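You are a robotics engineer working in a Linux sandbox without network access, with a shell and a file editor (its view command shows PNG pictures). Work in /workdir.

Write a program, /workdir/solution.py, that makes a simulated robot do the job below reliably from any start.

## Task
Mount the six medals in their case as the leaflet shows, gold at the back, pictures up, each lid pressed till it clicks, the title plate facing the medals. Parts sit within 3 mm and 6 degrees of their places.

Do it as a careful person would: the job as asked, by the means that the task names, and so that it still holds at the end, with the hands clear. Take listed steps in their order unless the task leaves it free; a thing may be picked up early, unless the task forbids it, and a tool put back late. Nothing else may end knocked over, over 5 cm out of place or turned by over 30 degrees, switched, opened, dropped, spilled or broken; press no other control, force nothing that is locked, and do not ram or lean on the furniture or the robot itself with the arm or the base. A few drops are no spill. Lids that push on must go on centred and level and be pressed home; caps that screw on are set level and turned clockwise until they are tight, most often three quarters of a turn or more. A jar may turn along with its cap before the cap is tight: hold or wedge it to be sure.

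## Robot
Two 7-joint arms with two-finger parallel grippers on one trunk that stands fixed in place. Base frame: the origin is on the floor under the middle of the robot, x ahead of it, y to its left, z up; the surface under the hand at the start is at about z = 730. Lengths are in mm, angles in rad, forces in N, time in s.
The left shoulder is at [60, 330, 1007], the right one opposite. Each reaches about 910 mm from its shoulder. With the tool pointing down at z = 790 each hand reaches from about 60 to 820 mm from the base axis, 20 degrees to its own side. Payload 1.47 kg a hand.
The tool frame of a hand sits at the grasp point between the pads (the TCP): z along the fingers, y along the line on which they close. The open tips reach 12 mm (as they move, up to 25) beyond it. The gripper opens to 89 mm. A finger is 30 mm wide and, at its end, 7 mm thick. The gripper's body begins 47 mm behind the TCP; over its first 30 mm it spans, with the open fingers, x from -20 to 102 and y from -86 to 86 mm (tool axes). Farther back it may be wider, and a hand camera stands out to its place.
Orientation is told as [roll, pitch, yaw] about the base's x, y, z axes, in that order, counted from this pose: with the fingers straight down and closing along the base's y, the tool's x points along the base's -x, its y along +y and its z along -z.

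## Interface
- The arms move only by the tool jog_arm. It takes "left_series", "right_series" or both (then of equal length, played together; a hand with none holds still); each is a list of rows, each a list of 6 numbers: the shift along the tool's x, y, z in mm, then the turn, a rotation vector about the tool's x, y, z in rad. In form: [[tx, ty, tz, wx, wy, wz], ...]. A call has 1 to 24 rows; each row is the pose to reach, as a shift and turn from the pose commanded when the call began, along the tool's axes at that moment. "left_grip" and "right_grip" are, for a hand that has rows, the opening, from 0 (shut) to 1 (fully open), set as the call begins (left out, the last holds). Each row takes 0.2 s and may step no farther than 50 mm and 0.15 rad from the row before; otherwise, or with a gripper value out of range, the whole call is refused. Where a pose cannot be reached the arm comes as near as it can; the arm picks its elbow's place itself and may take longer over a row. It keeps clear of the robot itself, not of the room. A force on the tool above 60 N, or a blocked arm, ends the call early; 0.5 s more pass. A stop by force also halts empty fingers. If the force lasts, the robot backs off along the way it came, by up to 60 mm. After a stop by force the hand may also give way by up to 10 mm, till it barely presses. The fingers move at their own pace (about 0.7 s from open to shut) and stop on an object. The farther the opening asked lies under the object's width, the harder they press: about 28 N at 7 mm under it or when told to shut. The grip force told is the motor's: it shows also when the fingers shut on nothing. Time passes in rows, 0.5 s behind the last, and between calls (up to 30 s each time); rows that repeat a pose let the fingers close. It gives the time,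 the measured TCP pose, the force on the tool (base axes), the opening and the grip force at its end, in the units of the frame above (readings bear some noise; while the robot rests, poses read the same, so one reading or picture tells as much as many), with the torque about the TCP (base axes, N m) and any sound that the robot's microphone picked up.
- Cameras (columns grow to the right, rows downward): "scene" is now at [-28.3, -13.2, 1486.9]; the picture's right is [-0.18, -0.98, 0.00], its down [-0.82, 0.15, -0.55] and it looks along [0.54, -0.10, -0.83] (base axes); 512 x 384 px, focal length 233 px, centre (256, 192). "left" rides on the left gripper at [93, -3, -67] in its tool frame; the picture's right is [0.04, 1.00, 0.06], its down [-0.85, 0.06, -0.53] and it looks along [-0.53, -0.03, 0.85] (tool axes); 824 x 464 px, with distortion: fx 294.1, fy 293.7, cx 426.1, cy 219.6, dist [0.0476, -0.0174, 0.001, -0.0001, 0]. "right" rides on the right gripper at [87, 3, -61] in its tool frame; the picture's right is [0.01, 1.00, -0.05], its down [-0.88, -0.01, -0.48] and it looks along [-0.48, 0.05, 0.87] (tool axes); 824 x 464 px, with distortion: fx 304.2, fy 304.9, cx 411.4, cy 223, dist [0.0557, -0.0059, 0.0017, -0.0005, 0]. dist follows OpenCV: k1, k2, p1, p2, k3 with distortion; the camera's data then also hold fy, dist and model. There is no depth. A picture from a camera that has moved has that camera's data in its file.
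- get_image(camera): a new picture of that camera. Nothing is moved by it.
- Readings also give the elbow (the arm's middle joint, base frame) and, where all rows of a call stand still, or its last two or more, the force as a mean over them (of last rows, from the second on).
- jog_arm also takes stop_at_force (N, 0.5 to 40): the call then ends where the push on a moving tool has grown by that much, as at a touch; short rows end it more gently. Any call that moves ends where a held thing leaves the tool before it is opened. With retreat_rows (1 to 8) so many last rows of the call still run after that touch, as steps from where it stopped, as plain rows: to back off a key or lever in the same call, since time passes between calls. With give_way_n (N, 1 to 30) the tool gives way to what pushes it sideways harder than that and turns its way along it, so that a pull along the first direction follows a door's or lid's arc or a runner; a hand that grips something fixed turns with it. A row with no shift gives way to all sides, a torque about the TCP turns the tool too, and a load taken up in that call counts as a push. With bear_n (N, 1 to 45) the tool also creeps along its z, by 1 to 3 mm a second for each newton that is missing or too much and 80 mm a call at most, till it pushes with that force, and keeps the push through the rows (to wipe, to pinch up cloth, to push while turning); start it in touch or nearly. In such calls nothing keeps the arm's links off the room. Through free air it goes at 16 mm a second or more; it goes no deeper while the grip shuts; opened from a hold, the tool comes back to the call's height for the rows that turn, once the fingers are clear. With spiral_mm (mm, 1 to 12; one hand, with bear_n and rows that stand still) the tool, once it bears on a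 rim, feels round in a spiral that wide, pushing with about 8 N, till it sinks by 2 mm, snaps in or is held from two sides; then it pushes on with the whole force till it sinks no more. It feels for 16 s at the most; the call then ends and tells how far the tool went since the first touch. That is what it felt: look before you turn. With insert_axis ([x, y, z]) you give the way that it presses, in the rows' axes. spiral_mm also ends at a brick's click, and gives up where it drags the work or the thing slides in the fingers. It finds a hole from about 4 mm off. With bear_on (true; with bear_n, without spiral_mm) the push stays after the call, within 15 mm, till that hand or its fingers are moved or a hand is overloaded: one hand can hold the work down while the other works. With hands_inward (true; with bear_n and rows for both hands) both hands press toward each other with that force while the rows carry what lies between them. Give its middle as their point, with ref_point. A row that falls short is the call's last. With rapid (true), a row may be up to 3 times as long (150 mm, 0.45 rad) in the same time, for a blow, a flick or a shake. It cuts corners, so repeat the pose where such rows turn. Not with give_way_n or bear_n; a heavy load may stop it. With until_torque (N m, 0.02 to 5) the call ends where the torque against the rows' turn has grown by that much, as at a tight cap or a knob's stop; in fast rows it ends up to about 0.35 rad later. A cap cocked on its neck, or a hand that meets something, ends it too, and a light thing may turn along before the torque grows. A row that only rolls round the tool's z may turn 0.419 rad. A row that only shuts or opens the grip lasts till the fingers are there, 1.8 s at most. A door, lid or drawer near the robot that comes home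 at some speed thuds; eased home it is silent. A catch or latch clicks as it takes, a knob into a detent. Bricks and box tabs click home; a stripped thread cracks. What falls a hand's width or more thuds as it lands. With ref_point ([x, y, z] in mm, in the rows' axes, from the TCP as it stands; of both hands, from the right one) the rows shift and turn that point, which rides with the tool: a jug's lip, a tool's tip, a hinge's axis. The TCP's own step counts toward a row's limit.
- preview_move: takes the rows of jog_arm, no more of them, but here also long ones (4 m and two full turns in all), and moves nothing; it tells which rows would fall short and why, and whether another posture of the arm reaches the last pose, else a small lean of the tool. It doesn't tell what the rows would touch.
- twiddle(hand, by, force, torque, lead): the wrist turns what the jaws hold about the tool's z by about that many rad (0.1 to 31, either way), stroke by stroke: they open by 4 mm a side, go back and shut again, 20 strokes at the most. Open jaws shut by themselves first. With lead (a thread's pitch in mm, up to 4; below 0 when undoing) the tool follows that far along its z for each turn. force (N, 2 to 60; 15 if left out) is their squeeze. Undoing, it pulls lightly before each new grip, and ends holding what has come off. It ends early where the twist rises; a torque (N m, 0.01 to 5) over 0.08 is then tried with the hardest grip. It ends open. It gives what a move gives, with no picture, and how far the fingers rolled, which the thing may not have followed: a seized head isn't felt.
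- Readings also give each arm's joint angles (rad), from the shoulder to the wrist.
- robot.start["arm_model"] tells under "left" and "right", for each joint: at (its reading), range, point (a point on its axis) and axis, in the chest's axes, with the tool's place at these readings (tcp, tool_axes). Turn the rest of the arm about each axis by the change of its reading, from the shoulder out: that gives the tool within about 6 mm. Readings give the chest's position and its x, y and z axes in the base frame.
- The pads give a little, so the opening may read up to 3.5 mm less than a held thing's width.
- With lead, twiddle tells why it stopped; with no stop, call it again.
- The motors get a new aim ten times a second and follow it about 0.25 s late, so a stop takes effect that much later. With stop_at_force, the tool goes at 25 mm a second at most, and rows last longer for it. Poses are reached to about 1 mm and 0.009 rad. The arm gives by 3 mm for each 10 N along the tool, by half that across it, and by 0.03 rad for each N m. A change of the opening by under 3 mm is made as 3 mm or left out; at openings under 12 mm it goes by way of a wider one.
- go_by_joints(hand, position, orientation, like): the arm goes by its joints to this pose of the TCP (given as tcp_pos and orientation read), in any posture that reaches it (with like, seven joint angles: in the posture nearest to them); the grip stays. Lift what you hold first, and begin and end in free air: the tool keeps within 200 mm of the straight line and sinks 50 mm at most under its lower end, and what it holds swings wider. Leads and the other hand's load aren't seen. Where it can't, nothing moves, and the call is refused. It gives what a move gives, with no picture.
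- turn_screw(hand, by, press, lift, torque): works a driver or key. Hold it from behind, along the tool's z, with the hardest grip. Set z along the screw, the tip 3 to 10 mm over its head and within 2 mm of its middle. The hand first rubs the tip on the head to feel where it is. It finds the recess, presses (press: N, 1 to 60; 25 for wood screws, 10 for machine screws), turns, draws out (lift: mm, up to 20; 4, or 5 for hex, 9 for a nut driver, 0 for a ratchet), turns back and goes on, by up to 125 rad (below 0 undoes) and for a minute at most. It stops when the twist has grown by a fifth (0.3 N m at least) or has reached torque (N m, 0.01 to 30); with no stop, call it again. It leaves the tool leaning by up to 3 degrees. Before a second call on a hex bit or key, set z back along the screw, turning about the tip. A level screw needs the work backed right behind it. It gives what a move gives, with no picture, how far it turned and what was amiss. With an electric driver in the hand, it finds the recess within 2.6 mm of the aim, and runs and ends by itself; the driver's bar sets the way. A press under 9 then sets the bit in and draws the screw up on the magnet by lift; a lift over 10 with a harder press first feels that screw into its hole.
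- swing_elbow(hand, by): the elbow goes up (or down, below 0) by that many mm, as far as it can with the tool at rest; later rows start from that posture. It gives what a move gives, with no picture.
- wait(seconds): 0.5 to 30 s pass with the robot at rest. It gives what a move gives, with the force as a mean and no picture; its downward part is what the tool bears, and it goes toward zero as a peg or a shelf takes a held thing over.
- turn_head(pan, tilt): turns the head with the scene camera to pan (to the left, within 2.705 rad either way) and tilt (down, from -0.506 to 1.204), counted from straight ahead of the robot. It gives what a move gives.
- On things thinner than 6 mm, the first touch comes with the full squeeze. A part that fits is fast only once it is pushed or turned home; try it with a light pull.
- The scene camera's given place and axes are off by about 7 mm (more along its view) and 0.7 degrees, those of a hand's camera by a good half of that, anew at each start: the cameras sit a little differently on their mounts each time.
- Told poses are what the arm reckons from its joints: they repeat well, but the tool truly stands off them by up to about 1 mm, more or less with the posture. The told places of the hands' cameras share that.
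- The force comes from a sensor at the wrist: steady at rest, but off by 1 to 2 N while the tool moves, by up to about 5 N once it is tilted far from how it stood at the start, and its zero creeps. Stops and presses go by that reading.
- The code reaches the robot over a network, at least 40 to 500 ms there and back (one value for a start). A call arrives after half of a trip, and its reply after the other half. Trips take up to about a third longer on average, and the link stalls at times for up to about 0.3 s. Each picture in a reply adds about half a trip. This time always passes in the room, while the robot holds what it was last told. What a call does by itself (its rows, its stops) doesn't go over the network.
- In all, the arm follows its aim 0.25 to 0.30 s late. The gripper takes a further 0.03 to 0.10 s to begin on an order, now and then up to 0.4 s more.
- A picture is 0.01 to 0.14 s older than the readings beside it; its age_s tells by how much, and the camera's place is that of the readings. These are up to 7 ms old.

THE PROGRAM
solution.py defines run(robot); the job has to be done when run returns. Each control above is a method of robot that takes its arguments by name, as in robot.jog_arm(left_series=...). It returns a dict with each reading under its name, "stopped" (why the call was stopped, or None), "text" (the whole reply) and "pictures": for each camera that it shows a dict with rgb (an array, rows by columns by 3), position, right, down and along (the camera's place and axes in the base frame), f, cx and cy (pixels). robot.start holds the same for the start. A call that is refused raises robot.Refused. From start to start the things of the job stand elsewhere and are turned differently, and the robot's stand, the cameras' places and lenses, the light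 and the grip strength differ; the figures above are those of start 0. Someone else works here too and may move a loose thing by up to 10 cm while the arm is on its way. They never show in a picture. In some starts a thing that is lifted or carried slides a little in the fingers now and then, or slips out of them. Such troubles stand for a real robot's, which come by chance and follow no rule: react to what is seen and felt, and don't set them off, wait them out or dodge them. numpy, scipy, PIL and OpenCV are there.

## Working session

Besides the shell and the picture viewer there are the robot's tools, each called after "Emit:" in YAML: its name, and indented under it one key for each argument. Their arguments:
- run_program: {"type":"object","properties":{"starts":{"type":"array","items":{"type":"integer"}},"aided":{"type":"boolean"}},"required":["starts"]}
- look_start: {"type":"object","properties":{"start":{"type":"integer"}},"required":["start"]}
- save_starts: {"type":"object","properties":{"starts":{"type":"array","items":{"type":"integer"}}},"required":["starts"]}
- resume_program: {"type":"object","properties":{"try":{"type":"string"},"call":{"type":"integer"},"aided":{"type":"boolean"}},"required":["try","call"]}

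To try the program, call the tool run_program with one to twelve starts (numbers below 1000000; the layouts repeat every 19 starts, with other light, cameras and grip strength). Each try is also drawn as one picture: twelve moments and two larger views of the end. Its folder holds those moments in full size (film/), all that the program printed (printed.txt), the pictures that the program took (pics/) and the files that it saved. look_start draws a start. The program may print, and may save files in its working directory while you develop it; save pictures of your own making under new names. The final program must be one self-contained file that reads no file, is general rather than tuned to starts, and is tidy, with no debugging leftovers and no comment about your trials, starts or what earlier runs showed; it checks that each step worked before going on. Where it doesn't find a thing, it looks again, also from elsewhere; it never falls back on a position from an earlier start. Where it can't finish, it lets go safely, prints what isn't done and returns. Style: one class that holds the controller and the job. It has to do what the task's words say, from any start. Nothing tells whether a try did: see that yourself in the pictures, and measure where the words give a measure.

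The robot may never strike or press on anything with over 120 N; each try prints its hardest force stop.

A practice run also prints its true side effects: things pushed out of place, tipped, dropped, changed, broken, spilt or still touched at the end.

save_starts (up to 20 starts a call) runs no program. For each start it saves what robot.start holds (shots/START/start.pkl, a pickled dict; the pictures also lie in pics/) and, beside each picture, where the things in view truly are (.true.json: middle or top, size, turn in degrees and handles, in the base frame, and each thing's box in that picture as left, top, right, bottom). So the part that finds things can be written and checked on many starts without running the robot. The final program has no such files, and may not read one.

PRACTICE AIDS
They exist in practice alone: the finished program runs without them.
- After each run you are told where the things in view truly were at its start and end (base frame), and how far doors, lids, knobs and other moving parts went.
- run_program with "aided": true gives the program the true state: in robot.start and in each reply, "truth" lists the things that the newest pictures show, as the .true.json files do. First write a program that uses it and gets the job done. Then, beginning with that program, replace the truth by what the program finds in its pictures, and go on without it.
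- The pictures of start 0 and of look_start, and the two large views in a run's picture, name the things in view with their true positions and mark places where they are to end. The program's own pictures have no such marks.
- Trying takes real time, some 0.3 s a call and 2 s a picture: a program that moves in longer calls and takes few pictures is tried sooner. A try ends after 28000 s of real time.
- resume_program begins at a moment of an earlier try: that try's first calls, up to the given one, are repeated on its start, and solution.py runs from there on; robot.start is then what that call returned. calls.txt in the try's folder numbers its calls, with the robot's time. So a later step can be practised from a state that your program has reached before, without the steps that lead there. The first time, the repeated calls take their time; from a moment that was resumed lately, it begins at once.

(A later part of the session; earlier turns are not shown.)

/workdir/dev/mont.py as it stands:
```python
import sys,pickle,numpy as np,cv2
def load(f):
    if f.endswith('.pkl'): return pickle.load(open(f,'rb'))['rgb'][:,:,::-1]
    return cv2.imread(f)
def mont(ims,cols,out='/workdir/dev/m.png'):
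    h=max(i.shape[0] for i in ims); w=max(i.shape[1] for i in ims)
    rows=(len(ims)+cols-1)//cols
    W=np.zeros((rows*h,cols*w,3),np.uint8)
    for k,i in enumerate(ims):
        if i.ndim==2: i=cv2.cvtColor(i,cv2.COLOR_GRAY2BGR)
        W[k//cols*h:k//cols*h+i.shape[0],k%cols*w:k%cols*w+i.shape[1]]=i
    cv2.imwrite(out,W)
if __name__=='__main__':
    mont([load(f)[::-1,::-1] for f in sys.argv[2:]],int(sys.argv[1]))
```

```bash
cd /workdir && sed -n 1,430p dev/p2_job.py
```

```text
# ----------------------------------------------------------------- the job

class MedalMounter:
    """Drives the arms, one at a time, and does the job. A step that fails raises RuntimeError."""

    def __init__(self, robot):
        self.robot = robot
        self.readings = robot.start
        self.troubles = (RuntimeError, ValueError, IndexError, robot.Refused)
        self.hands = [SimpleNamespace(name=name, side=side, shoulder=SHOULDER * [1, side, 1],
                                      mounts=[], error=None, case_top=None) for name, side in SIDE.items()]
        self.hand = self.hands[0]  # the hand at work; the other one is parked
        self.aim = self.pose
        self.parked = False
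        self.held = None
        self.clicked = False
        self.mishaps = 0
        self.case = None
        self.board = None  # the case's frame as first seen, which is the mat's too
        self.loose = []
        self.obstacles = []  # each x, y, z and radius
        self.stacks = {hole: [] for hole in HOLES}
        self.closed = set()
        self.plate = None
        self.plate_mounted = False

    @property
    def pose(self):
        angles = self.readings[self.hand.name + "_orientation"][::-1]
        return unwound(self.hand, np.r_[self.readings[self.hand.name + "_tcp_pos"], angles])

    @property
    def opening(self):
        return self.readings[self.hand.name + "_grip_width"]

    @property
    def tips(self):
        return tip_height(self.pose, self.opening)

    @property
    def scale(self):
        return self.case[4]

    @property
    def mat(self):
        return self.case[2] - CASE_HEIGHT * self.scale

    # Moving and sensing.

    def jog(self, *goals, step=48.0, rest=2, opening=None, **options):
        """Moves through the poses; tells whether the hand got to the last one."""
        path, name = path_through([self.aim, *goals], step), self.hand.name
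        path = path[1:] + path[-1:] * rest
        if opening is not None:
            options[name + "_grip"] = float(np.clip(opening / FULL_OPENING, 0, 1))
        for first in range(0, len(path), 24):
            axes, poses = axes_of(self.aim), path[first:first + 24]
            options[name + "_series"] = [
                np.r_[(pose - self.aim)[:3] @ axes, Rotation.from_matrix(axes.T @ axes_of(pose)).as_rotvec()].tolist()
                for pose in poses]
            self.readings = self.robot.jog_arm(**options)
            self.clicked |= any(sound in str(self.readings.get("heard")) for sound in ("click", "snap"))
            self.aim, self.parked = poses[-1], False
            if self.readings["stopped"] or "out of reach" in self.readings["text"] or "bear_n" in options:
                self.aim = self.pose
                return False
        return True

    def move(self, *goals, **options):
        if not self.jog(*goals, **options):
            raise RuntimeError(self.readings["stopped"] or "a pose was out of reach")

    def grip(self, opening):
        self.jog(rest=4, opening=opening)

    def holds(self, width):
        squeeze = self.readings[self.hand.name + "_gripper_force"]
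        return squeeze > 5 and max(width - 4.5, 1) < self.opening < width + 2

    def push(self, depth, force):
        """Feels straight down by `depth` at most; tells whether it met something."""
        self.jog(lifted(self.aim, -depth), step=1.0, stop_at_force=force)
        return bool(self.readings["stopped"])

    def land(self, goal, depth, force=3.0):
        """Comes down gently to a pose, and by `depth` beyond it; tells whether it met something."""
        if not self.jog(lifted(goal, 4.0), step=4.0, stop_at_force=5.0):
            return bool(self.readings["stopped"])
        self.aim = shifted(self.aim, (self.pose - self.aim)[:3] / 2)
        self.jog(lifted(goal, 3.0), lifted(goal, -depth), step=1.0, stop_at_force=force)
        return bool(self.readings["stopped"])

    def travel(self, goal, height=50.0, via=(), **options):
        """Goes to a pose, over the points `via`, with the finger tips at least `height` over the mat."""
        goal = unwound(self.hand, goal)
        way = [self.aim, *(np.r_[point[:2], goal[2:]] for point in via), goal]
        way = [lifted(pose, max(self.mat + height - tip_height(pose, 40.0), 0)) for pose in way]
        way = path_through([self.aim, *way, goal], 30.0 if self.held else 44.0)
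        self.move(*(drawn_in(self.hand, pose) for pose in way[1:-1]), goal, **options)

    def raise_elbow(self):
        if self.readings[self.hand.name + "_elbow"][2] < SHOULDER[2] + 70:
            self.readings = self.robot.swing_elbow(hand=self.hand.name, by=90.0)
            self.aim = self.pose

    def park(self):
        """Takes the hand out of the other one's way and puts its elbow up."""
        if self.parked:
            return
        hand, across = self.hand, 380.0
        if self.case is not None:
            across = max(across, hand.side * self.case[1] + 320)
            clear = np.r_[min(self.aim[0], self.case[0] - 60), self.aim[1], self.mat + 260, self.aim[3], 0, 0]
            with suppress(RuntimeError):
                self.travel(drawn_in(hand, clear), 90.0, rest=0)
        self.readings = self.robot.go_by_joints(hand=hand.name, position=[400.0, hand.side * across, 1040.0],
                                                orientation=[0.0, 0.0, hand.side * 0.6], like=ELBOW_UP)
        self.aim, self.parked = self.pose, True
        log("  parked", hand.name, self.readings[hand.name + "_joint angles"])  #dbg

    def use(self, hand):
        if hand is not self.hand:
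            self.park()
            self.hand = hand
            self.aim = self.pose
            self.case[2] = hand.case_top or self.case[2]

    def use_nearer_hand(self, point):
        self.use(self.nearer_hand(point))
        self.raise_elbow()

    def nearer_hand(self, point):
        return min(self.hands, key=lambda hand: apart(point, hand.shoulder) - 40 * (hand is self.hand))

    def look(self):
        """A view from the hand's camera, with the fingers masked. It also tells the pose best."""
        hand = self.hand
        view = make_view(self.robot.get_image(camera=hand.name)["pictures"][hand.name])
        if hand.error is None:
            hand.mounts.append(np.r_[[view.eye - self.pose[:3]], view.axes] @ axes_of(self.pose))
        mount = np.mean(hand.mounts, axis=0)
        axes = view.axes.T @ mount[1:]
        self.aim = view.pose = unwound(hand, np.r_[view.eye - axes @ mount[0], tool_angles(axes)])
        if hand.error is not None:
            view = corrected(view, hand.error)
        view = without(view, *(from_tool(view.pose, solid) for solid in finger_solids(self.opening)))
        keep(self, view)  #dbg
        return view

    def look_from(self, pose, **options):
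        pose[3] += self.hand.side * max(WRIST_RANGE[0] - wrist_turn(self.hand, pose), 0)
        self.travel(drawn_in(self.hand, pose), rest=3, **options)
        return self.look()

    def look_at(self, target, distance, yaw=0.0, pitch=0.0, opening=FULL_OPENING):
        """Points the camera at the target from that far, turned inward by `yaw`, and looks."""
        mount = np.mean(self.hand.mounts, axis=0)
        pose = pose_for(target, mount[0] + distance * mount[3], self.hand.side * yaw, pitch)
        return self.look_from(pose, opening=opening)

    # Finding the case and the parts.

    def spot_case(self):
        """Takes the hands aside and finds the case roughly with the head's camera."""
        for hand in self.hands:
            self.hand, self.parked = hand, False
            self.look()
            self.park()
        for pan, tilt in ((0.0, 0.95), (0.5, 0.95), (-0.5, 0.95), (0.0, 0.7)):
            self.readings = self.robot.turn_head(pan=pan, tilt=tilt)
            view = make_view(self.robot.get_image(camera="scene")["pictures"]["scene"])
            self.case = search_case(view, [600.0, 0.0, 760.0], (350, 500), [0.95, 1.0, 1.05])
            if self.case is not None:
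                self.board = self.case.copy()
                return True
        raise RuntimeError("the case was not found")

    def calibrate(self, hand):
        """Measures the camera's error, the set's scale and the heights, on the case."""
        self.use(hand)
        change = 0.12 * (self.mishaps % 3)
        view = self.look_at(self.case[:3], 320.0, 2 * change, opening=70.0)
        rough = search_case(view, self.case[:3], (240, 280), np.arange(0.85, 1.16, 0.05))
        if rough is None:
            raise RuntimeError("the hand's camera did not find the case")
        case = np.r_[view.eye + (rough[:3] - view.eye) / rough[4], rough[3], 1.0, 0.0, 0.0]
        views, sightings = [], []

        def sighted(view, top=None):
            found = fit_case(view, case, [15, 15, 15, 0.05, 0, 0.02, 0.02], reaches=(24, 16, 8, 4))
            log("  sighting", found.values, found.score)  #dbg
            if found.score > 0.6:
                views.append(view)
                sightings.append(found.values)
            elif top is None:
                raise RuntimeError("the case was not where it had been")
            return hand_eye(views, sightings, top)

        case = sighted(view)[1]
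        for yaw, pitch in ((0.0, -0.3), (0.8, 0.0), (1.6, 0.0), (2.3, 0.2), (1.2, 0.25)):
            target = case[:3] + [-25.0, hand.side * 20.0, 0.0]
            case = sighted(self.look_at(target, 195.0, yaw * (1 - change), pitch + change / 2, opening=70.0))[1]
        poses = [pose_for(on_case(case, x, HOLE_Y[1] + hand.side * 76.0), hold_point(70.0, 0.0, 0.0), case[3])
                 for x in (-12.0, -40.0, -70.0)]
        pose = drawn_in(hand, min(poses, key=lambda pose: max(overreach(hand, pose), 0)))
        self.travel(lifted(pose, 14.0))
        if not self.push(28.0, 3.0):
            raise RuntimeError("the fingers did not find the case's top")
        view = self.look()
        self.move(drawn_in(hand, lifted(self.aim, 40.0)), rest=0)
        error, case, misfit = sighted(view, view.pose[2] - tip_length(self.opening))
        log("calibrated", hand.name, error, case, misfit, "head", self.board[:4] - case[:4])  #dbg
        if misfit > 0.6:
            raise RuntimeError("the views of the case do not agree")
        hand.error, hand.case_top, self.case = error, case[2], np.r_[case[:5], 0.0, 0.0]
        if apart(self.case, self.board) < 45:
            self.board = self.case.copy()
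        return True

    def find_case(self):
        view = self.look_at(self.case[:3], 280.0, 0.4 * (self.mishaps % 3))
        rough = search_case(view, self.case[:3], (240, 280), [self.scale])
        self.measure_case(view, self.case if rough is None else rough)

    def measure_case(self, view, start):
        filled = [hole for hole in HOLES if self.stacks[hole]]
        found = fit_case(view, start, [5, 5, 0.5, 0.03, 0, 0.002, 0.002], filled, (12, 8, 4))
        log("  case", found.values - self.case, found.score)  #dbg
        if found.score < 0.55:
            raise RuntimeError("the case was no longer where it had been")
        self.case[:4] = found.values[:4]
        self.hand.case_top = self.case[2]

    def on_mat(self, x, y, height=0.0):
        return np.r_[on_case(self.board, x, y)[:2], self.mat + height * self.scale]

    def beside_case(self, points):
        return outside(self.case, -CASE_HALF, CASE_HALF, points)

    def beyond_mat(self, points):
        return outside(self.board, *MAT_OUTLINE, points)

    def grounds_at(self, point, margin=0.0):
        """The heights of those of the case, the mat and the table that lie open near a point."""
        case, mat = self.beside_case(point), self.beyond_mat(point)
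        grounds = {self.case[2]: case, self.mat: max(mat, -case), self.mat - MAT_THICKNESS * self.scale: -mat}
        return [height for height, distance in grounds.items() if distance <= margin]

    def discs_in(self, view, near, half):
        """The round things that a view shows on the case, on the mat and next to it."""
        return [disc for ground in self.grounds_at(near, max(half))
                for disc in find_discs(view, np.r_[near[:2], ground + 7.5], half, self.scale)
                if ground in self.grounds_at(disc.centre, 6.0) and self.beyond_mat(disc.centre) < 120]

    def note(self, discs):
        """Adds those of the round things to the loose parts that are neither known nor mounted."""
        for disc in sorted(discs, key=lambda d: -d.score * unit(d.view.eye - d.centre)[2]):
            if any(apart(part.centre, disc.centre) < 18 for part in self.loose):
                continue
            part = identify([disc.view], disc, self.scale)
            log(" disc", disc.centre, disc.radius, disc.score, part and (part.kind, part.size, part.score), self.beside_case(disc.centre))  #dbg
            if not part or self.is_of_case(part):
                continue
            unlikely = ((self.beyond_mat(disc.centre) > 25 and disc.score < 0.85)
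                        or (self.beside_case(disc.centre) < 0 and part.kind == "lid"))
            if part.score > (0.76 if unlikely else 0.55):
                part.tried, part.inspected = [], False
                self.loose.append(part)

    def is_of_case(self, part):
        """Tells whether what looks like a part is a hole, or what is mounted in one."""
        hole = min(HOLES, key=lambda hole: apart(hole_centre(self.case, hole), part.centre))
        return (apart(hole_centre(self.case, hole), part.centre) < 7
                and (part.kind == "lid" or part.kind in self.stacks[hole] or len(self.stacks[hole]) > 1))

    def survey(self, hand):
        """Lists the loose parts on this hand's side anew, from other places after each mishap."""
        self.use(hand)
        shift, discs = (0.0, 50.0, -50.0, 25.0, -25.0)[self.mishaps % 5], []
        for x, y in ((-130, 110), (-110, 320), (50, 320), (60, 150)):
            target = self.on_mat(x + shift / 2, hand.side * (y + shift), 8.0)
            discs += self.discs_in(self.look_at(target, 300.0, abs(shift) / 80, 0.15 * (x < 0)), target, (170, 190))
        self.loose = [part for part in self.loose if hand.side * (part.centre[1] - self.case[1]) < 0]
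        self.note(discs)
        return True

    def note_obstacles(self):
        self.obstacles = [(*self.on_mat(x, y), 9.0) for x, y in PEDESTALS + RAILS]
        with suppress(RuntimeError):
            self.find_plate()
            self.obstacles += [(*self.plate[:3] + part_axes(self.plate)[:, 1] * along, 7.0) for along in range(-48, 49, 6)]
        return True

    def inspect(self, part):
        """Looks closely at a part from two places, and notes what it is and how it lies."""
        self.use_nearer_hand(part.centre)
        hand, views = self.hand, []
        inward = np.array([10.0, 55.0 * np.sign(self.case[1] - part.centre[1]), 0.0])
        care = {"stop_at_force": 6.0} if self.beyond_mat(part.centre) > 25 else {}
        for point, height in ((part.centre + inward, 90.0), (part.centre, 50.0)):
            yaw = max(hand.side * bearing(hand, point) + WRIST_RANGE[0] + 0.05, 0.35 * (self.mishaps % 3))
            pose = leaning(hand, np.r_[point[:2], self.mat + height], 60.0, hand.side * yaw)
            views.insert(0, self.look_from(pose, opening=75.0, **care))
        discs = self.discs_in(views[0], part.centre, (70, 70))
        found = identify(views, next((disc for disc in discs if apart(disc.centre, part.centre) < 25), part), self.scale)
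        part.inspected = True
        log("inspect", part.kind, part.size, part.centre, "->", found)  #dbg
        if not found or found.score < 0.55 or self.is_of_case(found):
            part.kind = None
            raise RuntimeError("a part was not where it had been seen")
        vars(part).update(vars(found))
        self.forget(part)
        self.loose.append(part)

    def forget(self, part):
        self.loose = [other for other in self.loose if apart(other.centre, part.centre) > 18]

    # Planning a grip.

    def support_of(self, part):
        """The height of the ground beside a level part and of the part over it; None if it lies askew."""
        options = [(ground, 0.0) for ground in self.grounds_at(part.centre, 4.0)]
        if part.kind in METALS:
            options.append((self.mat, PEDESTAL_HEIGHT * self.scale))
        underside = part.centre[2] - HEIGHT[part.kind] * self.scale / 2
        level = np.linalg.norm(part.slant) < 0.12
        return next((option for option in options if level and abs(sum(option) - underside) < 3.5), None)

    def gap(self, points, part):
        """How near each point comes to the obstacles and to the other parts."""
        things = [(*other.centre, other.radius) for other in self.loose if other.kind and other is not part]
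        things += self.obstacles
        if self.beside_case(part.centre) < 0:
            things += [(*hole_centre(self.case, hole), HOLE_RADIUS[hole[1]] - 4) for hole in HOLES if self.stacks[hole]]
        things = np.array(things)
        return (apart(points[..., None, :], things) - things[:, 3]).min(-1)

    def finger_room(self, part, pose):
        """How much room the open fingers have beside a part."""
        outline = from_tool(pose, np.array([
            (x, side * (part.radius + y), tip_length(2 * part.radius)) for side in (1, -1)
            for x, y in ((-16, 5), (0, 5), (16, 5), (-16, 13), (16, 13), (-10, 20), (0, 20), (10, 20))]))
        rooms = [self.gap(outline, part)]
        if self.beside_case(part.centre) > 0:
            rooms.append(self.beside_case(outline) - 2)
        if part.centre[2] < self.mat - 1:
            rooms.append(self.beyond_mat(outline) - 2)
        return np.min(rooms)

    def overhang(self, pose):
        """How far the gripper's body stands out behind or beside the mat, or hangs too low."""
        body = from_tool(pose, np.array([(0, 75, -60), (0, -75, -60), (115, 20, -55), (115, -20, -55), (-40, 0, -150)]))
        beyond = outside(self.board, *(MAT_OUTLINE + [[-300, -40], [15, 40]]), body).max()
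        return max(beyond, 3 * (self.mat + 38 - body[:, 2].min()), 0)

    def grips(self, hand, part, pitch, offset):
        """Lists the poses for taking a part that is to lie level when the hand leans by `pitch`."""
        normal = UP if self.support_of(part) else turned([*part.slant, 0.0])[:, 2]
        underside = part.centre - normal * HEIGHT[part.kind] * self.scale / 2
        for turn in np.arange(WRIST_RANGE[0] + 0.03, WRIST_RANGE[1], 0.08):
            yaw = bearing(hand, part.centre) + hand.side * turn
            ahead, across, up = normal @ about_z(yaw)
            pose = pose_for(underside, offset, yaw, pitch + np.arctan2(ahead, up))
            if abs(across) < 0.1 and pose[4] > -0.5 and reaches(hand, pose):
                risk = (max(6 - self.finger_room(part, pose), 0) ** 2 / 8 + (self.overhang(pose) / 25) ** 2
                        + 20 * abs(across) + sum(2 * np.cos(yaw - tried) ** 8 for tried in part.tried))
                yield SimpleNamespace(hand=hand, pose=pose, offset=offset, pitch=pitch, risk=risk,
                                      cost=risk + 8 * (pitch ** 2 + pose[4] ** 2) + 4 * abs(pitch))

    def plans(self, part, target, pitches, protrusion, yaw_range):
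        """Lists the ways for one hand to bring a part's underside to the target, a medal upright."""
        yaws = self.case[3] + np.array([0, 0.15, -0.15, 0.3, -0.3, 0.5, -0.5, 0.7, -0.7])
        for hand, pitch in product(self.hands, pitches):
            offset = hold_point(2 * part.radius, pitch, protrusion)

            def can_put(yaw):
                return (abs(wrapped(yaw - self.case[3])) <= yaw_range
                        and reaches(hand, unwound(hand, pose_for(target, offset, yaw, pitch))))

            free_yaw = next(filter(can_put, yaws), None)
            for plan in self.grips(hand, part, pitch, offset) if free_yaw is not None else ():
                plan.yaw = wrapped(plan.pose[3] + self.case[3] - part.turn) if part.kind in METALS else free_yaw
                if can_put(plan.yaw):
                    plan.end = pose_for(target, offset, plan.yaw, pitch)
                    plan.cost += (0.3 * abs(plan.pose[3] - plan.yaw) + abs(plan.yaw - self.case[3])
                                  + 0.5 * (hand is not self.hand) + max(-hand.side * part.centre[1], 0) / 100)
                    yield plan

    def plan_to_hole(self, part):
        support = self.support_of(part)
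        if not support:
            return None
        most = {"capsule": 0.17, "lid": 0.33}.get(part.kind, 0.33 if support[1] else 0.01)
        plans = [SimpleNamespace(**vars(plan), hole=hole) for hole in self.holes_for(part)
                 for plan in self.plans(part, self.mouth(part.kind, hole), -np.arange(0, most, 0.08),
                                        PROTRUSION[part.kind], 0.71)]
        return min(plans, key=lambda plan: plan.cost, default=None)

    def plan_to_mat(self, part, spots):
        """Plans to set a part down on a spot from which a hand can take it on to its hole."""
        takers = [hand for hand, hole in product(self.hands, self.holes_for(part))
                  if leaning(hand, hole_centre(self.case, hole, 10.0), 40.0, self.case[3])[4] > -0.13] or self.hands

        def cost(spot):
            reach = min(overreach(hand, np.r_[spot + 25 * UP, 0, 0, 0]) for hand in takers)
            return apart(spot, part.centre) + apart(spot, self.on_mat(-80.0, 0.0)) + 20 * max(reach + 10, 0)

        for spot in sorted(spots, key=cost)[::len(spots) // 20 + 1][:8]:
            plans = self.plans(part, spot, np.arange(-6, 6) * 0.08, min(PROTRUSION[part.kind], -1.0), np.pi)
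            plan = min(plans, key=lambda plan: plan.cost, default=None)
            if plan:
                return SimpleNamespace(**vars(plan), hole=None)
        return None

    def free_spots(self, part):
        """Places to set a part down on: for a medal the empty pedestals, else bare mat."""
        if part.kind in METALS:
            others = [other for other in self.loose if other.kind and other is not part]
            tops = [self.on_mat(x, y, PEDESTAL_HEIGHT) for x, y in PEDESTALS]
            return [top for top in tops if self.beside_case(top) > part.radius + 20
                    and all(apart(top, other.centre) > part.radius + other.radius + 16 for other in others)]
        ground = self.on_mat(-50.0, self.hand.side * 200.0)
        spots = bare_spots(self.look_at(ground, 330.0, 0.0, 0.15), ground, (200, 300), part.radius + 8)
        room = np.minimum(self.gap(spots, part), self.beside_case(spots))
        return spots[room > min(part.radius + 24, room.max() - 4)]

    def plan(self, part):
        """Plans to take a part to its hole or, if it lies askew, crowded or too far, to a better place."""
```

```bash
cd /workdir && sed -n 431,860p dev/p2_job.py; cat dev/p9_debug.py
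```

```text
        direct = self.plan_to_hole(part)
        if direct and direct.risk < 3:
            return direct
        staged = self.plan_to_mat(part, self.free_spots(part))
        if not (direct or staged):
            part.tried.append(0.0)
            raise RuntimeError("no way was found to take a part")
        return direct if not staged or (direct and direct.risk < staged.risk + 2) else staged

    # Taking and placing round parts.

    def pick(self, part, plan):
        self.use(plan.hand)
        width, height = 2 * part.radius, HEIGHT[part.kind] * self.scale
        opening = width + np.clip(10 + self.finger_room(part, plan.pose), 5, 12)
        self.travel(lifted(plan.pose, 40.0), opening=opening, rest=1)
        self.move(lifted(plan.pose, 20.0), stop_at_force=6.0)
        found = fit_part([self.look()], part.kind, part.size, self.scale, [*part.centre, *part.slant],
                         [3, 3, 0.3, 0.02, 0.02])
        shift = found.values[:3] - part.centre
        log("pick", self.hand.name, plan.pose, "pitch", plan.pitch, "yaw", plan.yaw, "cost", plan.cost, plan.risk, plan.hole or plan.end[:3], "shift", shift, found.score)  #dbg
        part.tried.append(plan.pose[3])
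        if found.score < 0.45 or np.linalg.norm(shift) > 4:
            raise RuntimeError("a part was no longer where it had been")
        goal, centre, support = shifted(plan.pose, shift), found.values[:3], self.support_of(part)
        if support:
            ground = centre[2] - height / 2 - support[1]
            self.land(lifted(goal, ground - tip_height(goal, opening)), 4.5)
            log("  felt", self.tips - support[0], support[1], self.tips - ground, self.readings[self.hand.name + "_elbow"][2], self.readings[self.hand.name + "_joint angles"])  #dbg
            error = self.tips - ground if self.tips > ground - 2.8 else 0.0
            if error > 2.5:
                raise RuntimeError("the fingers did not come down beside a part")
            goal, centre, ground = lifted(goal, error), centre + error * UP, ground + error
        else:
            ground = self.tips if self.land(goal, 0.5) else self.tips - 10
        goal = lifted(goal, max(ground - 0.6 - tip_height(goal, width), 0))
        self.move(goal)
        self.grip(width - 9)
        log("  gripped", self.opening - width, self.readings[self.hand.name + "_gripper_force"], self.readings[self.hand.name + "_force"], (self.pose - goal)[:3])  #dbg
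        if not self.holds(width):
            raise RuntimeError("the fingers did not get hold of a part")
        self.forget(part)
        self.held = SimpleNamespace(part=part, width=width, height=height, source=goal,
                                    centre=(centre - goal[:3]) @ axes_of(goal), up=UP @ tool_axes(0.0, plan.pitch))
        self.move(lifted(goal, 14.0), np.r_[lifted(goal, 28.0)[:4], plan.pitch, 0.0], step=7.0, rest=0)

    def let_go(self):
        self.grip(max(self.opening + 7, 14))
        self.held = None
        self.jog(lifted(self.aim, 25.0), step=8.0)

    def set_down(self, pose):
        """Takes what the hand holds to that pose if it can, lowers it till it rests, and lets go."""
        with suppress(RuntimeError):
            self.travel(lifted(pose, 25.0), 50.0 + self.held.height / 3, rest=1)
        if self.holds(self.held.width):
            self.land(lifted(self.aim, pose[2] - self.aim[2]), 15.0)
        self.let_go()

    def measure_held(self, view):
        """Notes how the part sits between the fingers; gives a medal's turn."""
        held, axes = self.held, axes_of(view.pose)
        what = ([view], held.part.kind, held.part.size, self.scale)
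        start = np.r_[from_tool(view.pose, held.centre), np.cross(UP, axes @ held.up)[:2]]
        found = fit_part(*what, start, [4, 4, 0.1, 0.2, 0.2], (16, 10, 6, 4))
        if held.part.kind in METALS:
            ray = unit(found.values[:3] - view.eye)
            centre = view.eye + ray * (ray @ (start[:3] - view.eye))
        else:
            found = fit_part(*what, found.values, [3, 3, 3, 0.2, 0.2], (4, 3))
            centre = found.values[:3]
        log("  held", (centre - start[:3]) @ axes, found.values[3:] - [0, 0, self.case[3]], found.score)  #dbg
        if not self.holds(held.width) or found.score < 0.45 or np.linalg.norm(found.values[3:5]) > 0.3:
            raise RuntimeError("a part did not sit well between the fingers")
        held.centre, held.up = (centre - view.pose[:3]) @ axes, part_axes(found.values)[:, 2] @ axes
        return found.values[5]

    def holes_for(self, part):
        below = {"capsule": 0, "lid": 2}.get(part.kind, 1)
        return [(metal, part.size) for metal in METALS
                if len(self.stacks[metal, part.size]) == below and (below != 1 or metal == part.kind)]

    def mouth(self, kind, hole):
        """The middle of the rim that a part of this kind has to pass."""
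        return hole_centre(self.case, hole, 0.0 if kind == "capsule" else HEIGHT["capsule"] - HOLE_DEPTH)

    def lane_to(self, hole):
        """Points that lead to a hole between the two rows, over none of the other holes."""
        side = np.sign((self.aim[:3] - self.case[:3]) @ about_z(self.case[3])[:, 1])
        if side * HOLE_Y[hole[1]] > 50:
            return [on_case(self.case, HOLE_X[hole[0]], side * 130.0)]
        lane = np.mean(list(HOLE_X.values()))
        return [on_case(self.case, lane, y) for y in (side * 130.0, HOLE_Y[hole[1]] + side * 20.0)]

    def insert(self, plan):
        """Brings the held part down into its seat."""
        held, kind = self.held, self.held.part.kind
        self.travel(lifted(plan.end, 18.0), via=self.lane_to(plan.hole), rest=3)
        for nudge in [np.zeros(3), np.zeros(3), *(0.8 * ring(4)[0])]:
            view = self.look()
            turn = self.measure_held(view)
            self.measure_case(view, self.case)
            mouth = self.mouth(kind, plan.hole) + nudge
            yaw = self.aim[3] + wrapped(self.case[3] - turn) * (kind in METALS)
            level = np.arctan2(held.up[0], -held.up[2])
            pitch = level if abs(level - plan.pitch) > 0.05 else plan.pitch
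            goal = pose_for(mouth, held.centre - held.up * held.height / 2, yaw, pitch)
            self.land(lifted(goal, max(mouth[2] - tip_height(goal, held.width), 0)), 7.0, 2.5)
            for force in (7.0, 0.0):
                log("  landed", kind, plan.hole, (goal - self.pose)[:3], "tips", self.tips - mouth[2], self.readings[self.hand.name + "_force"])  #dbg
                if goal[2] - self.pose[2] > 1.8 or (kind != "lid" and self.tips - mouth[2] < 1.2):
                    return
                if force:
                    self.push(8.0, force)
            self.move(lifted(self.aim, 10.0), rest=3)
        raise RuntimeError("a part did not go into its seat")

    def pinch(self, point, width, yaw, turn=0.0):
        """Shuts the finger tips to `width` round a point, which centres what lies there, and turns them."""
        pose = leaning(self.hand, point, width, yaw)
        self.travel(lifted(pose, 20.0), opening=width + 18)
        self.move(pose, stop_at_force=4.0)
        self.grip(width)
        self.move(np.r_[point + about_z(turn) @ (pose[:3] - point), pose[3] + turn, pose[4:]], rest=1)
        self.let_go()

    def secure(self, kind, hole):
        """Makes sure that a part lies in its seat, a medal upright; centres or turns it where not."""
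        seat = hole_centre(self.case, hole, SEAT_HEIGHT[kind] + HEIGHT[kind] / 2 - HOLE_DEPTH)
        ahead = bearing(self.hand, seat) + self.hand.side * WRIST_RANGE[0]
        for attempt in range(5):
            found = fit_part([self.look()], kind, hole[1], self.scale, [*seat, 0, 0], [2, 2, 1, 0.1, 0.1],
                             floor=self.case[2])
            log("  seated?", kind, hole, found.values[:3] - seat, found.values[3:] - [0, 0, self.case[3]], found.score)  #dbg
            seated = (found.score > 0.5 and np.linalg.norm(found.values[:3] - seat) < 3.5
                      and np.linalg.norm(found.values[3:5]) < 0.09)
            turn = wrapped(self.case[3] - found.values[5]) * (kind in METALS)
            if seated and (abs(turn) < 0.07 or attempt == 4):
                return
            log("NOT SEATED")  #dbg
            if seated:
                turn = np.clip(turn, -0.8, 0.8)
                yaw = ahead + self.hand.side * max(-self.hand.side * turn, 0)
                self.pinch(hole_centre(self.case, hole, 0.6), 2 * CAPSULE_RADIUS[hole[1]] * self.scale - 4, yaw, turn)
            elif attempt < 4:
                yaws = ahead + self.hand.side * (attempt % 2) * np.array([1.4, 1.0, 0.6])
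                yaw = next((yaw for yaw in yaws if reaches(self.hand, leaning(self.hand, seat, 40.0, yaw))), ahead)
                self.pinch(self.mouth(kind, hole) + 0.8 * UP, 2 * radius_of(kind, hole[1]) * self.scale + 0.5, yaw)
        raise RuntimeError("a part did not settle in its seat")

    def press(self, hole):
        """Presses the middle of a lid with shut fingers, harder and harder, till it clicks."""
        top = hole_centre(self.case, hole, SEAT_HEIGHT["lid"] + HEIGHT["lid"] - HOLE_DEPTH)
        pose = leaning(self.hand, top, 0.0, self.aim[3])
        self.travel(lifted(pose, 22.0), 45.0, opening=0.0, rest=4)
        self.land(lifted(pose, 2.0), 6.0)
        log("  lid top", self.tips - top[2], self.opening, self.clicked)  #dbg
        for force in (12, 20, 30, 45):
            if not self.clicked:
                self.jog(rest=8, bear_n=force, insert_axis=(-UP @ axes_of(self.aim)).tolist())
                log("  pressed", force, self.tips - top[2], self.readings[self.hand.name + "_force"], self.clicked)  #dbg
        if self.clicked:
            self.closed.add(hole)
        self.jog(lifted(self.aim, 35.0), step=10.0, rest=1)
        self.aim = self.pose

    def close_lids(self):
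        """Presses once more each lid that has not clicked."""
        for hole in sorted(set(HOLES) - self.closed):
            self.use_nearer_hand(hole_centre(self.case, hole))
            self.find_case()
            self.clicked = False
            self.press(hole)
        return True

    def mount(self, part):
        plan = self.plan(part)
        self.pick(part, plan)
        if not plan.hole:
            self.set_down(plan.end)
            part.centre, part.tried = np.r_[from_tool(self.aim, plan.offset)[:2], self.mat + 8], []
            self.loose.append(part)
            return
        self.clicked = False
        try:
            self.insert(plan)
        except RuntimeError:
            log("TROUBLE in insert", traceback.format_exc()[-200:])  #dbg
            fell_on_seat = apart(from_tool(self.aim, plan.offset), hole_centre(self.case, plan.hole)) < 6
            if self.holds(self.held.width) or not fell_on_seat:
                raise
        self.let_go()
        self.secure(part.kind, plan.hole)
        self.stacks[plan.hole].append(part.kind)
        if part.kind == "lid":
            self.press(plan.hole)

    def lacking(self, kind):
        return [hole for hole in HOLES if kind not in self.stacks[hole] and (kind not in METALS or hole[0] == kind)]

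    def doubtful(self):
        """The parts, seen only from afar, of which more are listed than there can be."""
        listed = [(part.kind, part.size) for part in self.loose]
        return [part for part in self.loose if not part.inspected and
                listed.count((part.kind, part.size)) > [size for _, size in self.lacking(part.kind)].count(part.size)]

    def mount_next(self, kind):
        """Deals with one loose part of this kind; tells whether all are mounted."""
        parts = [part for part in self.loose if part.kind == kind and self.holes_for(part)] or self.doubtful()
        if parts:
            part = min(parts, key=lambda p: apart(p.centre, self.aim) + 1000 * len(p.tried)
                       + 400 * (self.nearer_hand(p.centre) is not self.hand) + 800 * (p.score < 0.65))
            self.inspect(part)
            if part.kind == kind and self.holes_for(part):
                self.mount(part)
        else:
            log("TROUBLE none known", kind)  #dbg
            self.mishaps += 1
            for hand in sorted(self.hands, key=lambda hand: hand is not self.hand):
                self.survey(hand)
        return not self.lacking(kind)

    # The title plate.

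    def plate_candidates(self):
        """Yields where the plate was last seen, then what looks like it on the mat."""
        if self.plate is not None:
            yield self.plate
        for x, y in ((-140, 0), (-90, 200), (-90, -200)):
            self.use_nearer_hand(self.on_mat(x, y))
            ground = self.on_mat(x, y)
            views = [self.look_at(ground, 260.0, yaw + 0.2 * (self.mishaps % 3), pitch)
                     for yaw, pitch in ((0.0, -0.2), (0.0, 0.35), (1.4, 0.0))]
            yield from search_plate(views, ground, self.board)

    def find_plate(self):
        """Notes the middle of the plate that stands on the mat, and which way its lettered face looks."""
        for rough in self.plate_candidates():
            self.use_nearer_hand(rough)
            above = np.r_[rough[:3] + 64 * UP, wrapped(2 * rough[5]) / 2 + self.hand.side * np.pi / 2, 0.0, 0.0]
            plate = fit_plate(self.look_from(above, opening=44.0), rough, self.scale)
            log("plate", rough, plate)  #dbg
            if plate is None:
                continue
            asides = [about_z(plate[5]) @ [x, 0.0, -6.0] + about_z(above[3]) @ [60.0, 0.0, 0.0] for x in (85.0, -85.0)]
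            details = [lettering(self.look_from(shifted(above, aside)), plate, self.scale) for aside in asides]
            log("   lettering", np.array(details) * 100)  #dbg
            if max(details) > 2 * min(details) + 0.015:
                self.plate = np.r_[plate[:5], plate[5] + np.pi * np.argmax(details)]
                return
        raise RuntimeError("the title plate was not found")

    def plan_plate(self, plate, foot, most_lean):
        """The most upright grip with which a hand can set the plate on a point, facing forward, or None."""
        axes, half = part_axes(plate), PLATE_HALF * self.scale
        ways = product(np.arange(-2, 7) * 0.15, (0.0, 14.0, -14.0, 28.0, -28.0), {0.0, most_lean})
        for pitch, along, lean in sorted(ways, key=lambda way: 3 * abs(way[0]) + abs(way[1]) / 25 + 15 * way[2]):
            plans = []
            for hand, quarter in product(self.hands, (1, -1)):
                pose = unwound(hand, pose_for(plate[:3] + axes @ [0.0, along, -half[2]],
                                              hold_point(4.0, pitch, PROTRUSION["plate"]),
                                              plate[5] + quarter * np.pi / 2, pitch))
                plan = SimpleNamespace(hand=hand, lean=lean, width=2 * half[0], height=2 * half[2], source=pose,
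                                       centre=(plate[:3] - pose[:3]) @ axes_of(pose), axes=axes_of(pose).T @ axes)
                plan.end = plate_pose(hand, plan, foot, self.case[3] + np.pi, lean)
                if reaches(hand, pose) and reaches(hand, plan.end):
                    plans.append(plan)
            if plans:
                return min(plans, key=lambda p: max(wrist_turn(p.hand, p.source), wrist_turn(p.hand, p.end)))
        return None

    def pick_plate(self, plan):
        self.use(plan.hand)
        self.travel(lifted(plan.source, 40.0), 55.0, opening=30.0, rest=3)
        self.raise_elbow()
        plate = fit_plate(self.look(), self.plate, self.scale)
        log("pick plate", self.hand.name, plan.source, plan.end, plan.lean, plate is not None and plate - self.plate)  #dbg
        if plate is None:
            raise RuntimeError("the title plate was no longer where it had been")
        plan.source = pose_for(plate[:3], plan.centre, plan.source[3] + plate[5] - self.plate[5], plan.source[4])
        self.move(lifted(plan.source, 30.0), plan.source, stop_at_force=4.0, opening=18.0)
        self.grip(0.0)
        log("  gripped", self.opening, self.readings[self.hand.name + "_gripper_force"], self.readings[self.hand.name + "_force"], self.pose - plan.source)  #dbg
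        if not self.holds(plan.width):
            raise RuntimeError("the fingers did not get hold of the title plate")
        self.held = plan
        self.move(lifted(self.aim, 18.0), step=4.0, rest=0)

    def slot_pose(self, across=0.0, along=0.0):
        """The pose that sets the held plate's foot on the slot's mouth, or so far off it."""
        mouth = on_case(self.case, *(SLOT + [across, along, 0.0]))
        return plate_pose(self.hand, self.held, mouth, self.case[3] + np.pi, self.held.lean)

    def feel_plate(self):
        """Sets the plate down beside the slot, to note how far it stands out of the fingers."""
        self.measure_case(self.look(), self.case)
        goal = self.slot_pose(across=-4.5)
        if not self.land(lifted(goal, 2.0), 8.0):
            raise RuntimeError("the title plate did not meet the rim of its slot")
        log("  felt plate", goal - self.pose)  #dbg
        self.held.centre = self.held.centre + (goal[2] - self.pose[2]) * UP @ axes_of(goal)
        self.move(lifted(self.aim, 4.0), lifted(self.slot_pose(), 10.0), rest=3)

    def measure_plate(self):
        """Notes where the slot is and where the plate's end lies between the fingers."""
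        view = self.look()
        held, axes = self.held, axes_of(view.pose)
        self.measure_case(view, self.case)
        outward = [1, np.sign(held.axes[0, 1]), 1]
        shift = plate_offset(view, from_tool(view.pose, held.centre), axes @ held.axes * outward, self.scale)
        log("  held plate", shift @ axes)  #dbg
        held.centre = held.centre + shift @ axes * [1, 0, 1]

    def insert_plate(self):
        """Lowers the plate into its slot, feeling for it to either side if it meets the rim."""
        self.travel(lifted(self.held.end, 16.0), 62.0, [on_case(self.case, -90.0, 0.0)], rest=3)
        self.feel_plate()
        for nudge in product((0.0, 0.5, -0.5), (0.0, 0.6, -0.6, 1.2, -1.2, 1.9, -1.9)):
            self.measure_plate()
            goal = self.slot_pose(*nudge)
            self.land(goal, 14.0)
            log("  landed plate", goal - self.pose, self.readings[self.hand.name + "_force"], self.readings[self.hand.name + "_torque"])  #dbg
            if goal[2] - self.pose[2] > 3:
                self.push(12.0, 8.0)
                log("  pushed plate", goal - self.pose, self.readings[self.hand.name + "_force"])  #dbg
            if goal[2] - self.pose[2] > 6 or not self.holds(self.held.width):
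                self.let_go()
                return
            self.move(lifted(self.aim, 10.0), rest=3)
        raise RuntimeError("the title plate did not go into its slot")

    def plate_is_seated(self):
        """Tells whether the title shows over the slot, on the side of the medals."""
        seat = np.r_[on_case(self.case, SLOT[0], 0.0, PLATE_SEAT_HEIGHT), 0.0, 0.0, self.case[3] + np.pi]
        view = self.look_at(seat[:3], 190.0, 0.0, -0.15)
        log("  plate seated?", lettering(view, seat, self.scale))  #dbg
        return lettering(view, seat, self.scale) > 0.04

    def mount_plate(self):
        """Puts the plate in its slot, or first turns it round on the mat; tells whether it is in."""
        self.find_plate()
        slot = on_case(self.case, *SLOT)
        plan = self.plan_plate(self.plate, slot, 0.03)
        if plan:
            self.pick_plate(plan)
            self.insert_plate()
            self.plate_mounted = self.plate_is_seated()
            return self.plate_mounted
        for x, y in product((-50.0, 10.0), (self.hand.side * 210.0, -self.hand.side * 210.0)):
            stood = np.r_[self.on_mat(x, y, PLATE_HALF[2]), 0.0, 0.0, self.case[3] + np.pi]
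            plan = self.plan_plate(self.plate, self.on_mat(x, y), 0.0)
            if plan and self.beside_case(stood[:3]) > 65 and self.plan_plate(stood, slot, 0.0):
                self.pick_plate(plan)
                self.set_down(plan.end)
                self.plate = stood
                return False
        raise RuntimeError("no hand reaches both the title plate and the slot")

    # The whole job.

    def release(self):
        """Puts back what the hand holds, and takes the hand away."""
        if self.held and self.holds(self.held.width):
            self.set_down(self.held.source)
        elif not self.parked:
            self.let_go()

    def recover(self):
        """Frees the hand, finds the case again and looks round the place of a mishap."""
        if self.hand.mounts: self.look()  #dbg
        self.release()
        place = self.aim
        self.park()
        if self.hand.error is not None:
            self.find_case()
            target = np.r_[place[:2], self.mat]
            self.note(self.discs_in(self.look_at(target, 260.0, 0.4 * (self.mishaps % 3), 0.2), target, (150, 170)))

    def persist(self, attempts, step, *arguments):
        """Repeats a step till it tells that it is done; tells whether it got there."""
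        troubled = False
        for _ in range(attempts):
            try:
                if troubled:
                    self.recover()
                troubled = False
                if step(*arguments):
                    return True
            except self.troubles as trouble:
                print(f"Looking again, because {str(trouble)[:120]}")
                log("TROUBLE", trouble, "" if isinstance(trouble, RuntimeError) else traceback.format_exc())  #dbg
                self.mishaps += 1
                troubled = True
        return False

    def report(self):
        left = [f"{kind} of the {SIZES[size]} {metal} place" for metal, size in HOLES
                for kind in ("capsule", "medal", "lid")[len(self.stacks[metal, size]):]]
        left += [f"click of the {SIZES[size]} {metal} lid" for metal, size in HOLES
                 if "lid" in self.stacks[metal, size] and (metal, size) not in self.closed]
        left += [] if self.plate_mounted else ["title plate"]
        print("Not done: " + ", ".join(left) if left else "The medals and the title plate are mounted.")

    def run(self):
        steps = [(3, self.spot_case)]
        for hand in self.hands:
            steps += [(4, self.calibrate, hand), (3, self.survey, hand)]
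        steps += [(3, self.note_obstacles), *((24, self.mount_next, kind) for kind in ("capsule", *METALS, "lid")),
                  (3, self.close_lids), (7, self.mount_plate)]
        for step in steps:
            if not self.persist(*step):
                break
        with suppress(*self.troubles):
            self.release()
        with suppress(*self.troubles):
            self.park()
        self.report()


def run(robot):
    MedalMounter(robot).run()


import pickle, copy, traceback, time as _time
np.set_printoptions(suppress=True, precision=3, linewidth=250)
_LOG = []; _KEPT = []; _STATE = SimpleNamespace(calls=0, t=0.0, cost={})
def _fmt(a):
    if isinstance(a, (float, np.floating)): return f"{a:.2f}"
    if isinstance(a, np.ndarray) and a.ndim == 1: return "[" + " ".join(f"{v:.2f}" if i < 3 else f"{v:.3f}" for i, v in enumerate(a)) + "]"
    if isinstance(a, tuple): return "(" + " ".join(map(_fmt, a)) + ")"
    if isinstance(a, SimpleNamespace): return "{" + " ".join(f"{k}={_fmt(v)}" for k, v in vars(a).items() if k not in ("view", "hand")) + "}"
    return str(a)
def log(*a): _LOG.append(f"{_STATE.calls:4d} " + " ".join(map(_fmt, a)))
def extra(r):
    return [l for l in r.get("text", "").split("\n") if not l.startswith(("left_", "right_", "time", "chest", "head", "left joints", "right joints"))]
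def keep(job, view):
    state = copy.deepcopy({k: v for k, v in vars(job).items() if k not in ("robot", "readings", "troubles")})
    v = {k: v for k, v in vars(view).items() if k not in ("rgb", "layers", "free")}
    _KEPT.append((_STATE.calls, job.hand.name, v, job.opening, state))
_SEEN = []
def _truth(r):
    t = r.get("truth")
    if not t: return
    try:
        for th in (t.get("things", sum([v["things"] if isinstance(v, dict) else v for v in t.values() if isinstance(v, (list, dict))], [])) if isinstance(t, dict) else t):
            c = np.array(th.get("centre") or th.get("top"), float)
            if not any(n == th["name"] and np.linalg.norm(c - o) < 2.5 and abs(k - th["tilt"]) < 4 for n, o, k in _SEEN):
                _SEEN.append((th["name"], c, th["tilt"])); log("      TRUE", th["name"], c.tolist(), th["yaw"], th["tilt"])
    except Exception as e:
        if len(_LOG) < 50: log("truth?", repr(e), str(t)[:300])
class _Proxy:
    def __init__(s, r): s._r = r; s.start = r.start; s.Refused = r.Refused
    def __getattr__(s, n):
        def call(**k):
            t = _time.time(); r = getattr(s._r, n)(**k); _STATE.calls += 1; _STATE.cost[n] = round(_STATE.cost.get(n, 0) + _time.time() - t, 1)
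            if n != "get_image":
                e = [l[:200] for l in extra(r) if "as much as was asked" not in l and "mean" not in l and "stops so far" not in l and not l.startswith("truth")]
                if e: log("      <" + n + ">", e)
                _STATE.t = r.get("time", _STATE.t)
            _truth(r)
            return r
        return call
def run(robot):
    t = _time.time()
    try: MedalMounter(_Proxy(robot)).run()
    except Exception: log(traceback.format_exc()); print(traceback.format_exc()[-600:])
    print("calls", _STATE.calls, "sim", _STATE.t, "real", round(_time.time() - t), "cpu", round(_time.process_time()), _STATE.cost)
    open("log.txt", "w").write("\n".join(_LOG) + "\n"); pickle.dump(_KEPT, open("kept.pkl", "wb"))
```

```bash
cd /workdir/dev && cat t35.py && cat st.py && cat kv.py && ls ../runs | tail -30
```

```text
from kv import *
import re
for r in sorted(glob.glob('../runs/011_*'))+sorted(glob.glob('../runs/010_*')):
    r=os.path.basename(r); L=open(rundir(r)+'/log.txt').readlines(); o=r[9:]+' '
    for c in [int(l.split()[0]) for l in L if 'held plate' in l][:1]:
        v,j,h=getv(r,c); H=j.held; A=axes_of(v.pose)
        s=plate_offset(v,from_tool(v.pose,H.centre),A@H.axes*[1,np.sign(H.axes[0,1]),1],j.scale); o+=f'{(s@A).round(1)} {cur._LOG[-1].split()[-1]}'
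    T=[float(x) for x in re.findall(r'-?\d+\.\d+',[l for l in L if 'TRUE title plate' in l][0])]
    K=sorted(kept(r))
    for c in [int(l.split()[0]) for l in L if 'plate search' in l][:2]:
        i=K.index(c); V=[getv(r,k)[0] for k in K[i-2:i+1]]; j=getv(r,c)[1]; v=V[0]; d=v.axes[2]; g=v.eye+d*(j.mat-v.eye[2])/d[2]
        P=search_plate(V,g,j.board); sc=re.findall(r'\(np.float\d+\(([\d.]+)',cur._LOG[-1])
        o+=' | '+' '.join(f'({float(k):.2f} d{apart(p,T):.0f} a{(np.degrees(p[5])-T[3])%180-90:.0f})' for p,k in zip(P,sc))
    print(o)
"""st.py RUN: outliers and statistics of a batch"""
import sys,glob,re,numpy as np
np.set_printoptions(suppress=True,precision=2,linewidth=200)
num=lambda s:[float(x) for x in re.findall(r'-?\d+\.\d+',s)]
S={}
for d in sorted(glob.glob(f'/workdir/runs/{sys.argv[1]}_*'),key=lambda d:int(d.split('start')[1])):
    s=d.split('start')[1]; kind=None; out=[]
    for l in open(d+'/log.txt'):
        w=l.split()
        if len(w)<2: continue
        if w[1]=='inspect':
            kind=w[2]; m=re.search(r'score=([\d.]+)',l)
            if m: S.setdefault('inspect '+kind,[]).append([float(m[1])])
        k='medal' if kind in('gold','silver') else kind
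        if w[1]=='held' and w[2]!='plate':
            v=num(l); S.setdefault('held '+k,[]).append(v)
            if abs(v[0])>1.3 or abs(v[2])>1.3 or np.hypot(v[3],v[4])>.07 or v[6]<.6: out.append(f'{w[0]} held {k} {v[0]},{v[2]} tilt {np.hypot(v[3],v[4]):.2f} s{v[6]}')
        if w[1]=='seated?': S.setdefault('seated '+k,[]).append(num(l))
        if w[1]=='landed' and w[2]!='plate': v=num(l); S.setdefault('landed '+k,[]).append(v[:4])
        if w[1]=='felt': S.setdefault('felt',[]).append(num(l))
        if w[1]=='gripped' and len(num(l))==8: S.setdefault('gripped '+k,[]).append(num(l)[:2])
        if w[1]=='case': S.setdefault('case',[]).append(num(l))
        if w[1]=='pressed' and 'True' in l: S.setdefault('click',[]).append([float(w[2])])
        if w[1] in('TROUBLE','NOT'): out.append(' '.join(w)[:75])
    print(s,'; '.join(out))
if len(sys.argv)>2:
    for k in sorted(S): a=np.array(S[k]); print(k,len(a),'lo',np.percentile(a,2,0),'hi',np.percentile(a,98,0))
"""kv.py RUN call call ... : montage of kept views (cropped round the fingers with -c)"""
import sys,glob,pickle,os
from cur import *
import cur
from mont import mont
def rundir(r): return glob.glob(f'/workdir/runs/{r}*')[0] if not os.path.isdir(f'/workdir/runs/{r}') else f'/workdir/runs/{r}'
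_C={}
def kept(r):
    if r not in _C:
        d=rundir(r); K=pickle.load(open(d+'/kept.pkl','rb'))
        F=sorted([f for f in glob.glob(d+'/pics/*.png') if 'scene' not in f and '/000_' not in f],key=lambda f:int(os.path.basename(f).split('_')[0]))
        _C[r]={k[0]:(k,f) for k,f in zip(K,F)}
    return _C[r]
def getv(r,call):
    K=kept(r); call=max(c for c in K if c<=call); (c,name,v,op,state),f=K[call]
    rgb=cv2.imread(f)[:,:,::-1].astype(np.float32)
    view=SimpleNamespace(**v,rgb=rgb,layers={},free=np.pad(np.ones(np.subtract(rgb.shape[:2],8),np.uint8),4))
    view=without(view,*(from_tool(view.pose,s) for s in finger_solids(op)))
    job=MedalMounter.__new__(MedalMounter); vars(job).update(copy.deepcopy(state)); job.readings={name+'_grip_width':op}
    job.hand=[h for h in job.hands if h.name==name][0]
    if 'board' not in state: job.board=job.case; job.held=job.hand.held; job.obstacles=[]; job.mishaps=0
    return view,job,job.hand
def bgr(v): return np.ascontiguousarray(v.rgb[:,:,::-1].astype(np.uint8))
def crop(v,im,point,half=(110,130),k=2,pts=()):
    c=project(v,np.array(point,float)); M=np.array([[-k,0,k*(c[0]+half[1])],[0,-k,k*(c[1]+half[0])]])
    o=cv2.warpAffine(im,M,(int(2*half[1]*k),int(2*half[0]*k)),flags=cv2.INTER_CUBIC)
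    for P,col in pts:
        for u in (project(v,P) if P.shape[1]==3 else P): cv2.circle(o,tuple(np.round(M@np.r_[u,1]).astype(int).tolist()),1,col,-1)
    return o
def label(im,t):
    im=np.ascontiguousarray(im); cv2.putText(im,str(t),(5,20),0,.7,(0,255,255),2); return im
if __name__=='__main__':
    a=sys.argv[1:]; c='-c' in a; a=[x for x in a if x!='-c']; ims=[]
    for n in a[1:]:
        v,j,h=getv(a[0],int(n))
        ims.append(label(crop(v,bgr(v),from_tool(v.pose,np.array([0,0,30.])),k=1.5) if c else bgr(v)[::-1,::-1],n))
    mont(ims,4 if c else 2)
009_start3
009_start4
009_start5
009_start6
009_start8
009_start9
010_start0
010_start11
010_start12
010_start13
010_start14
010_start15
010_start16
010_start17
010_start18
010_start2
010_start4
010_start8
011_start104
011_start16
011_start39
011_start40
011_start41
011_start43
011_start45
011_start48
011_start51
011_start52
011_start56
011_start63
```

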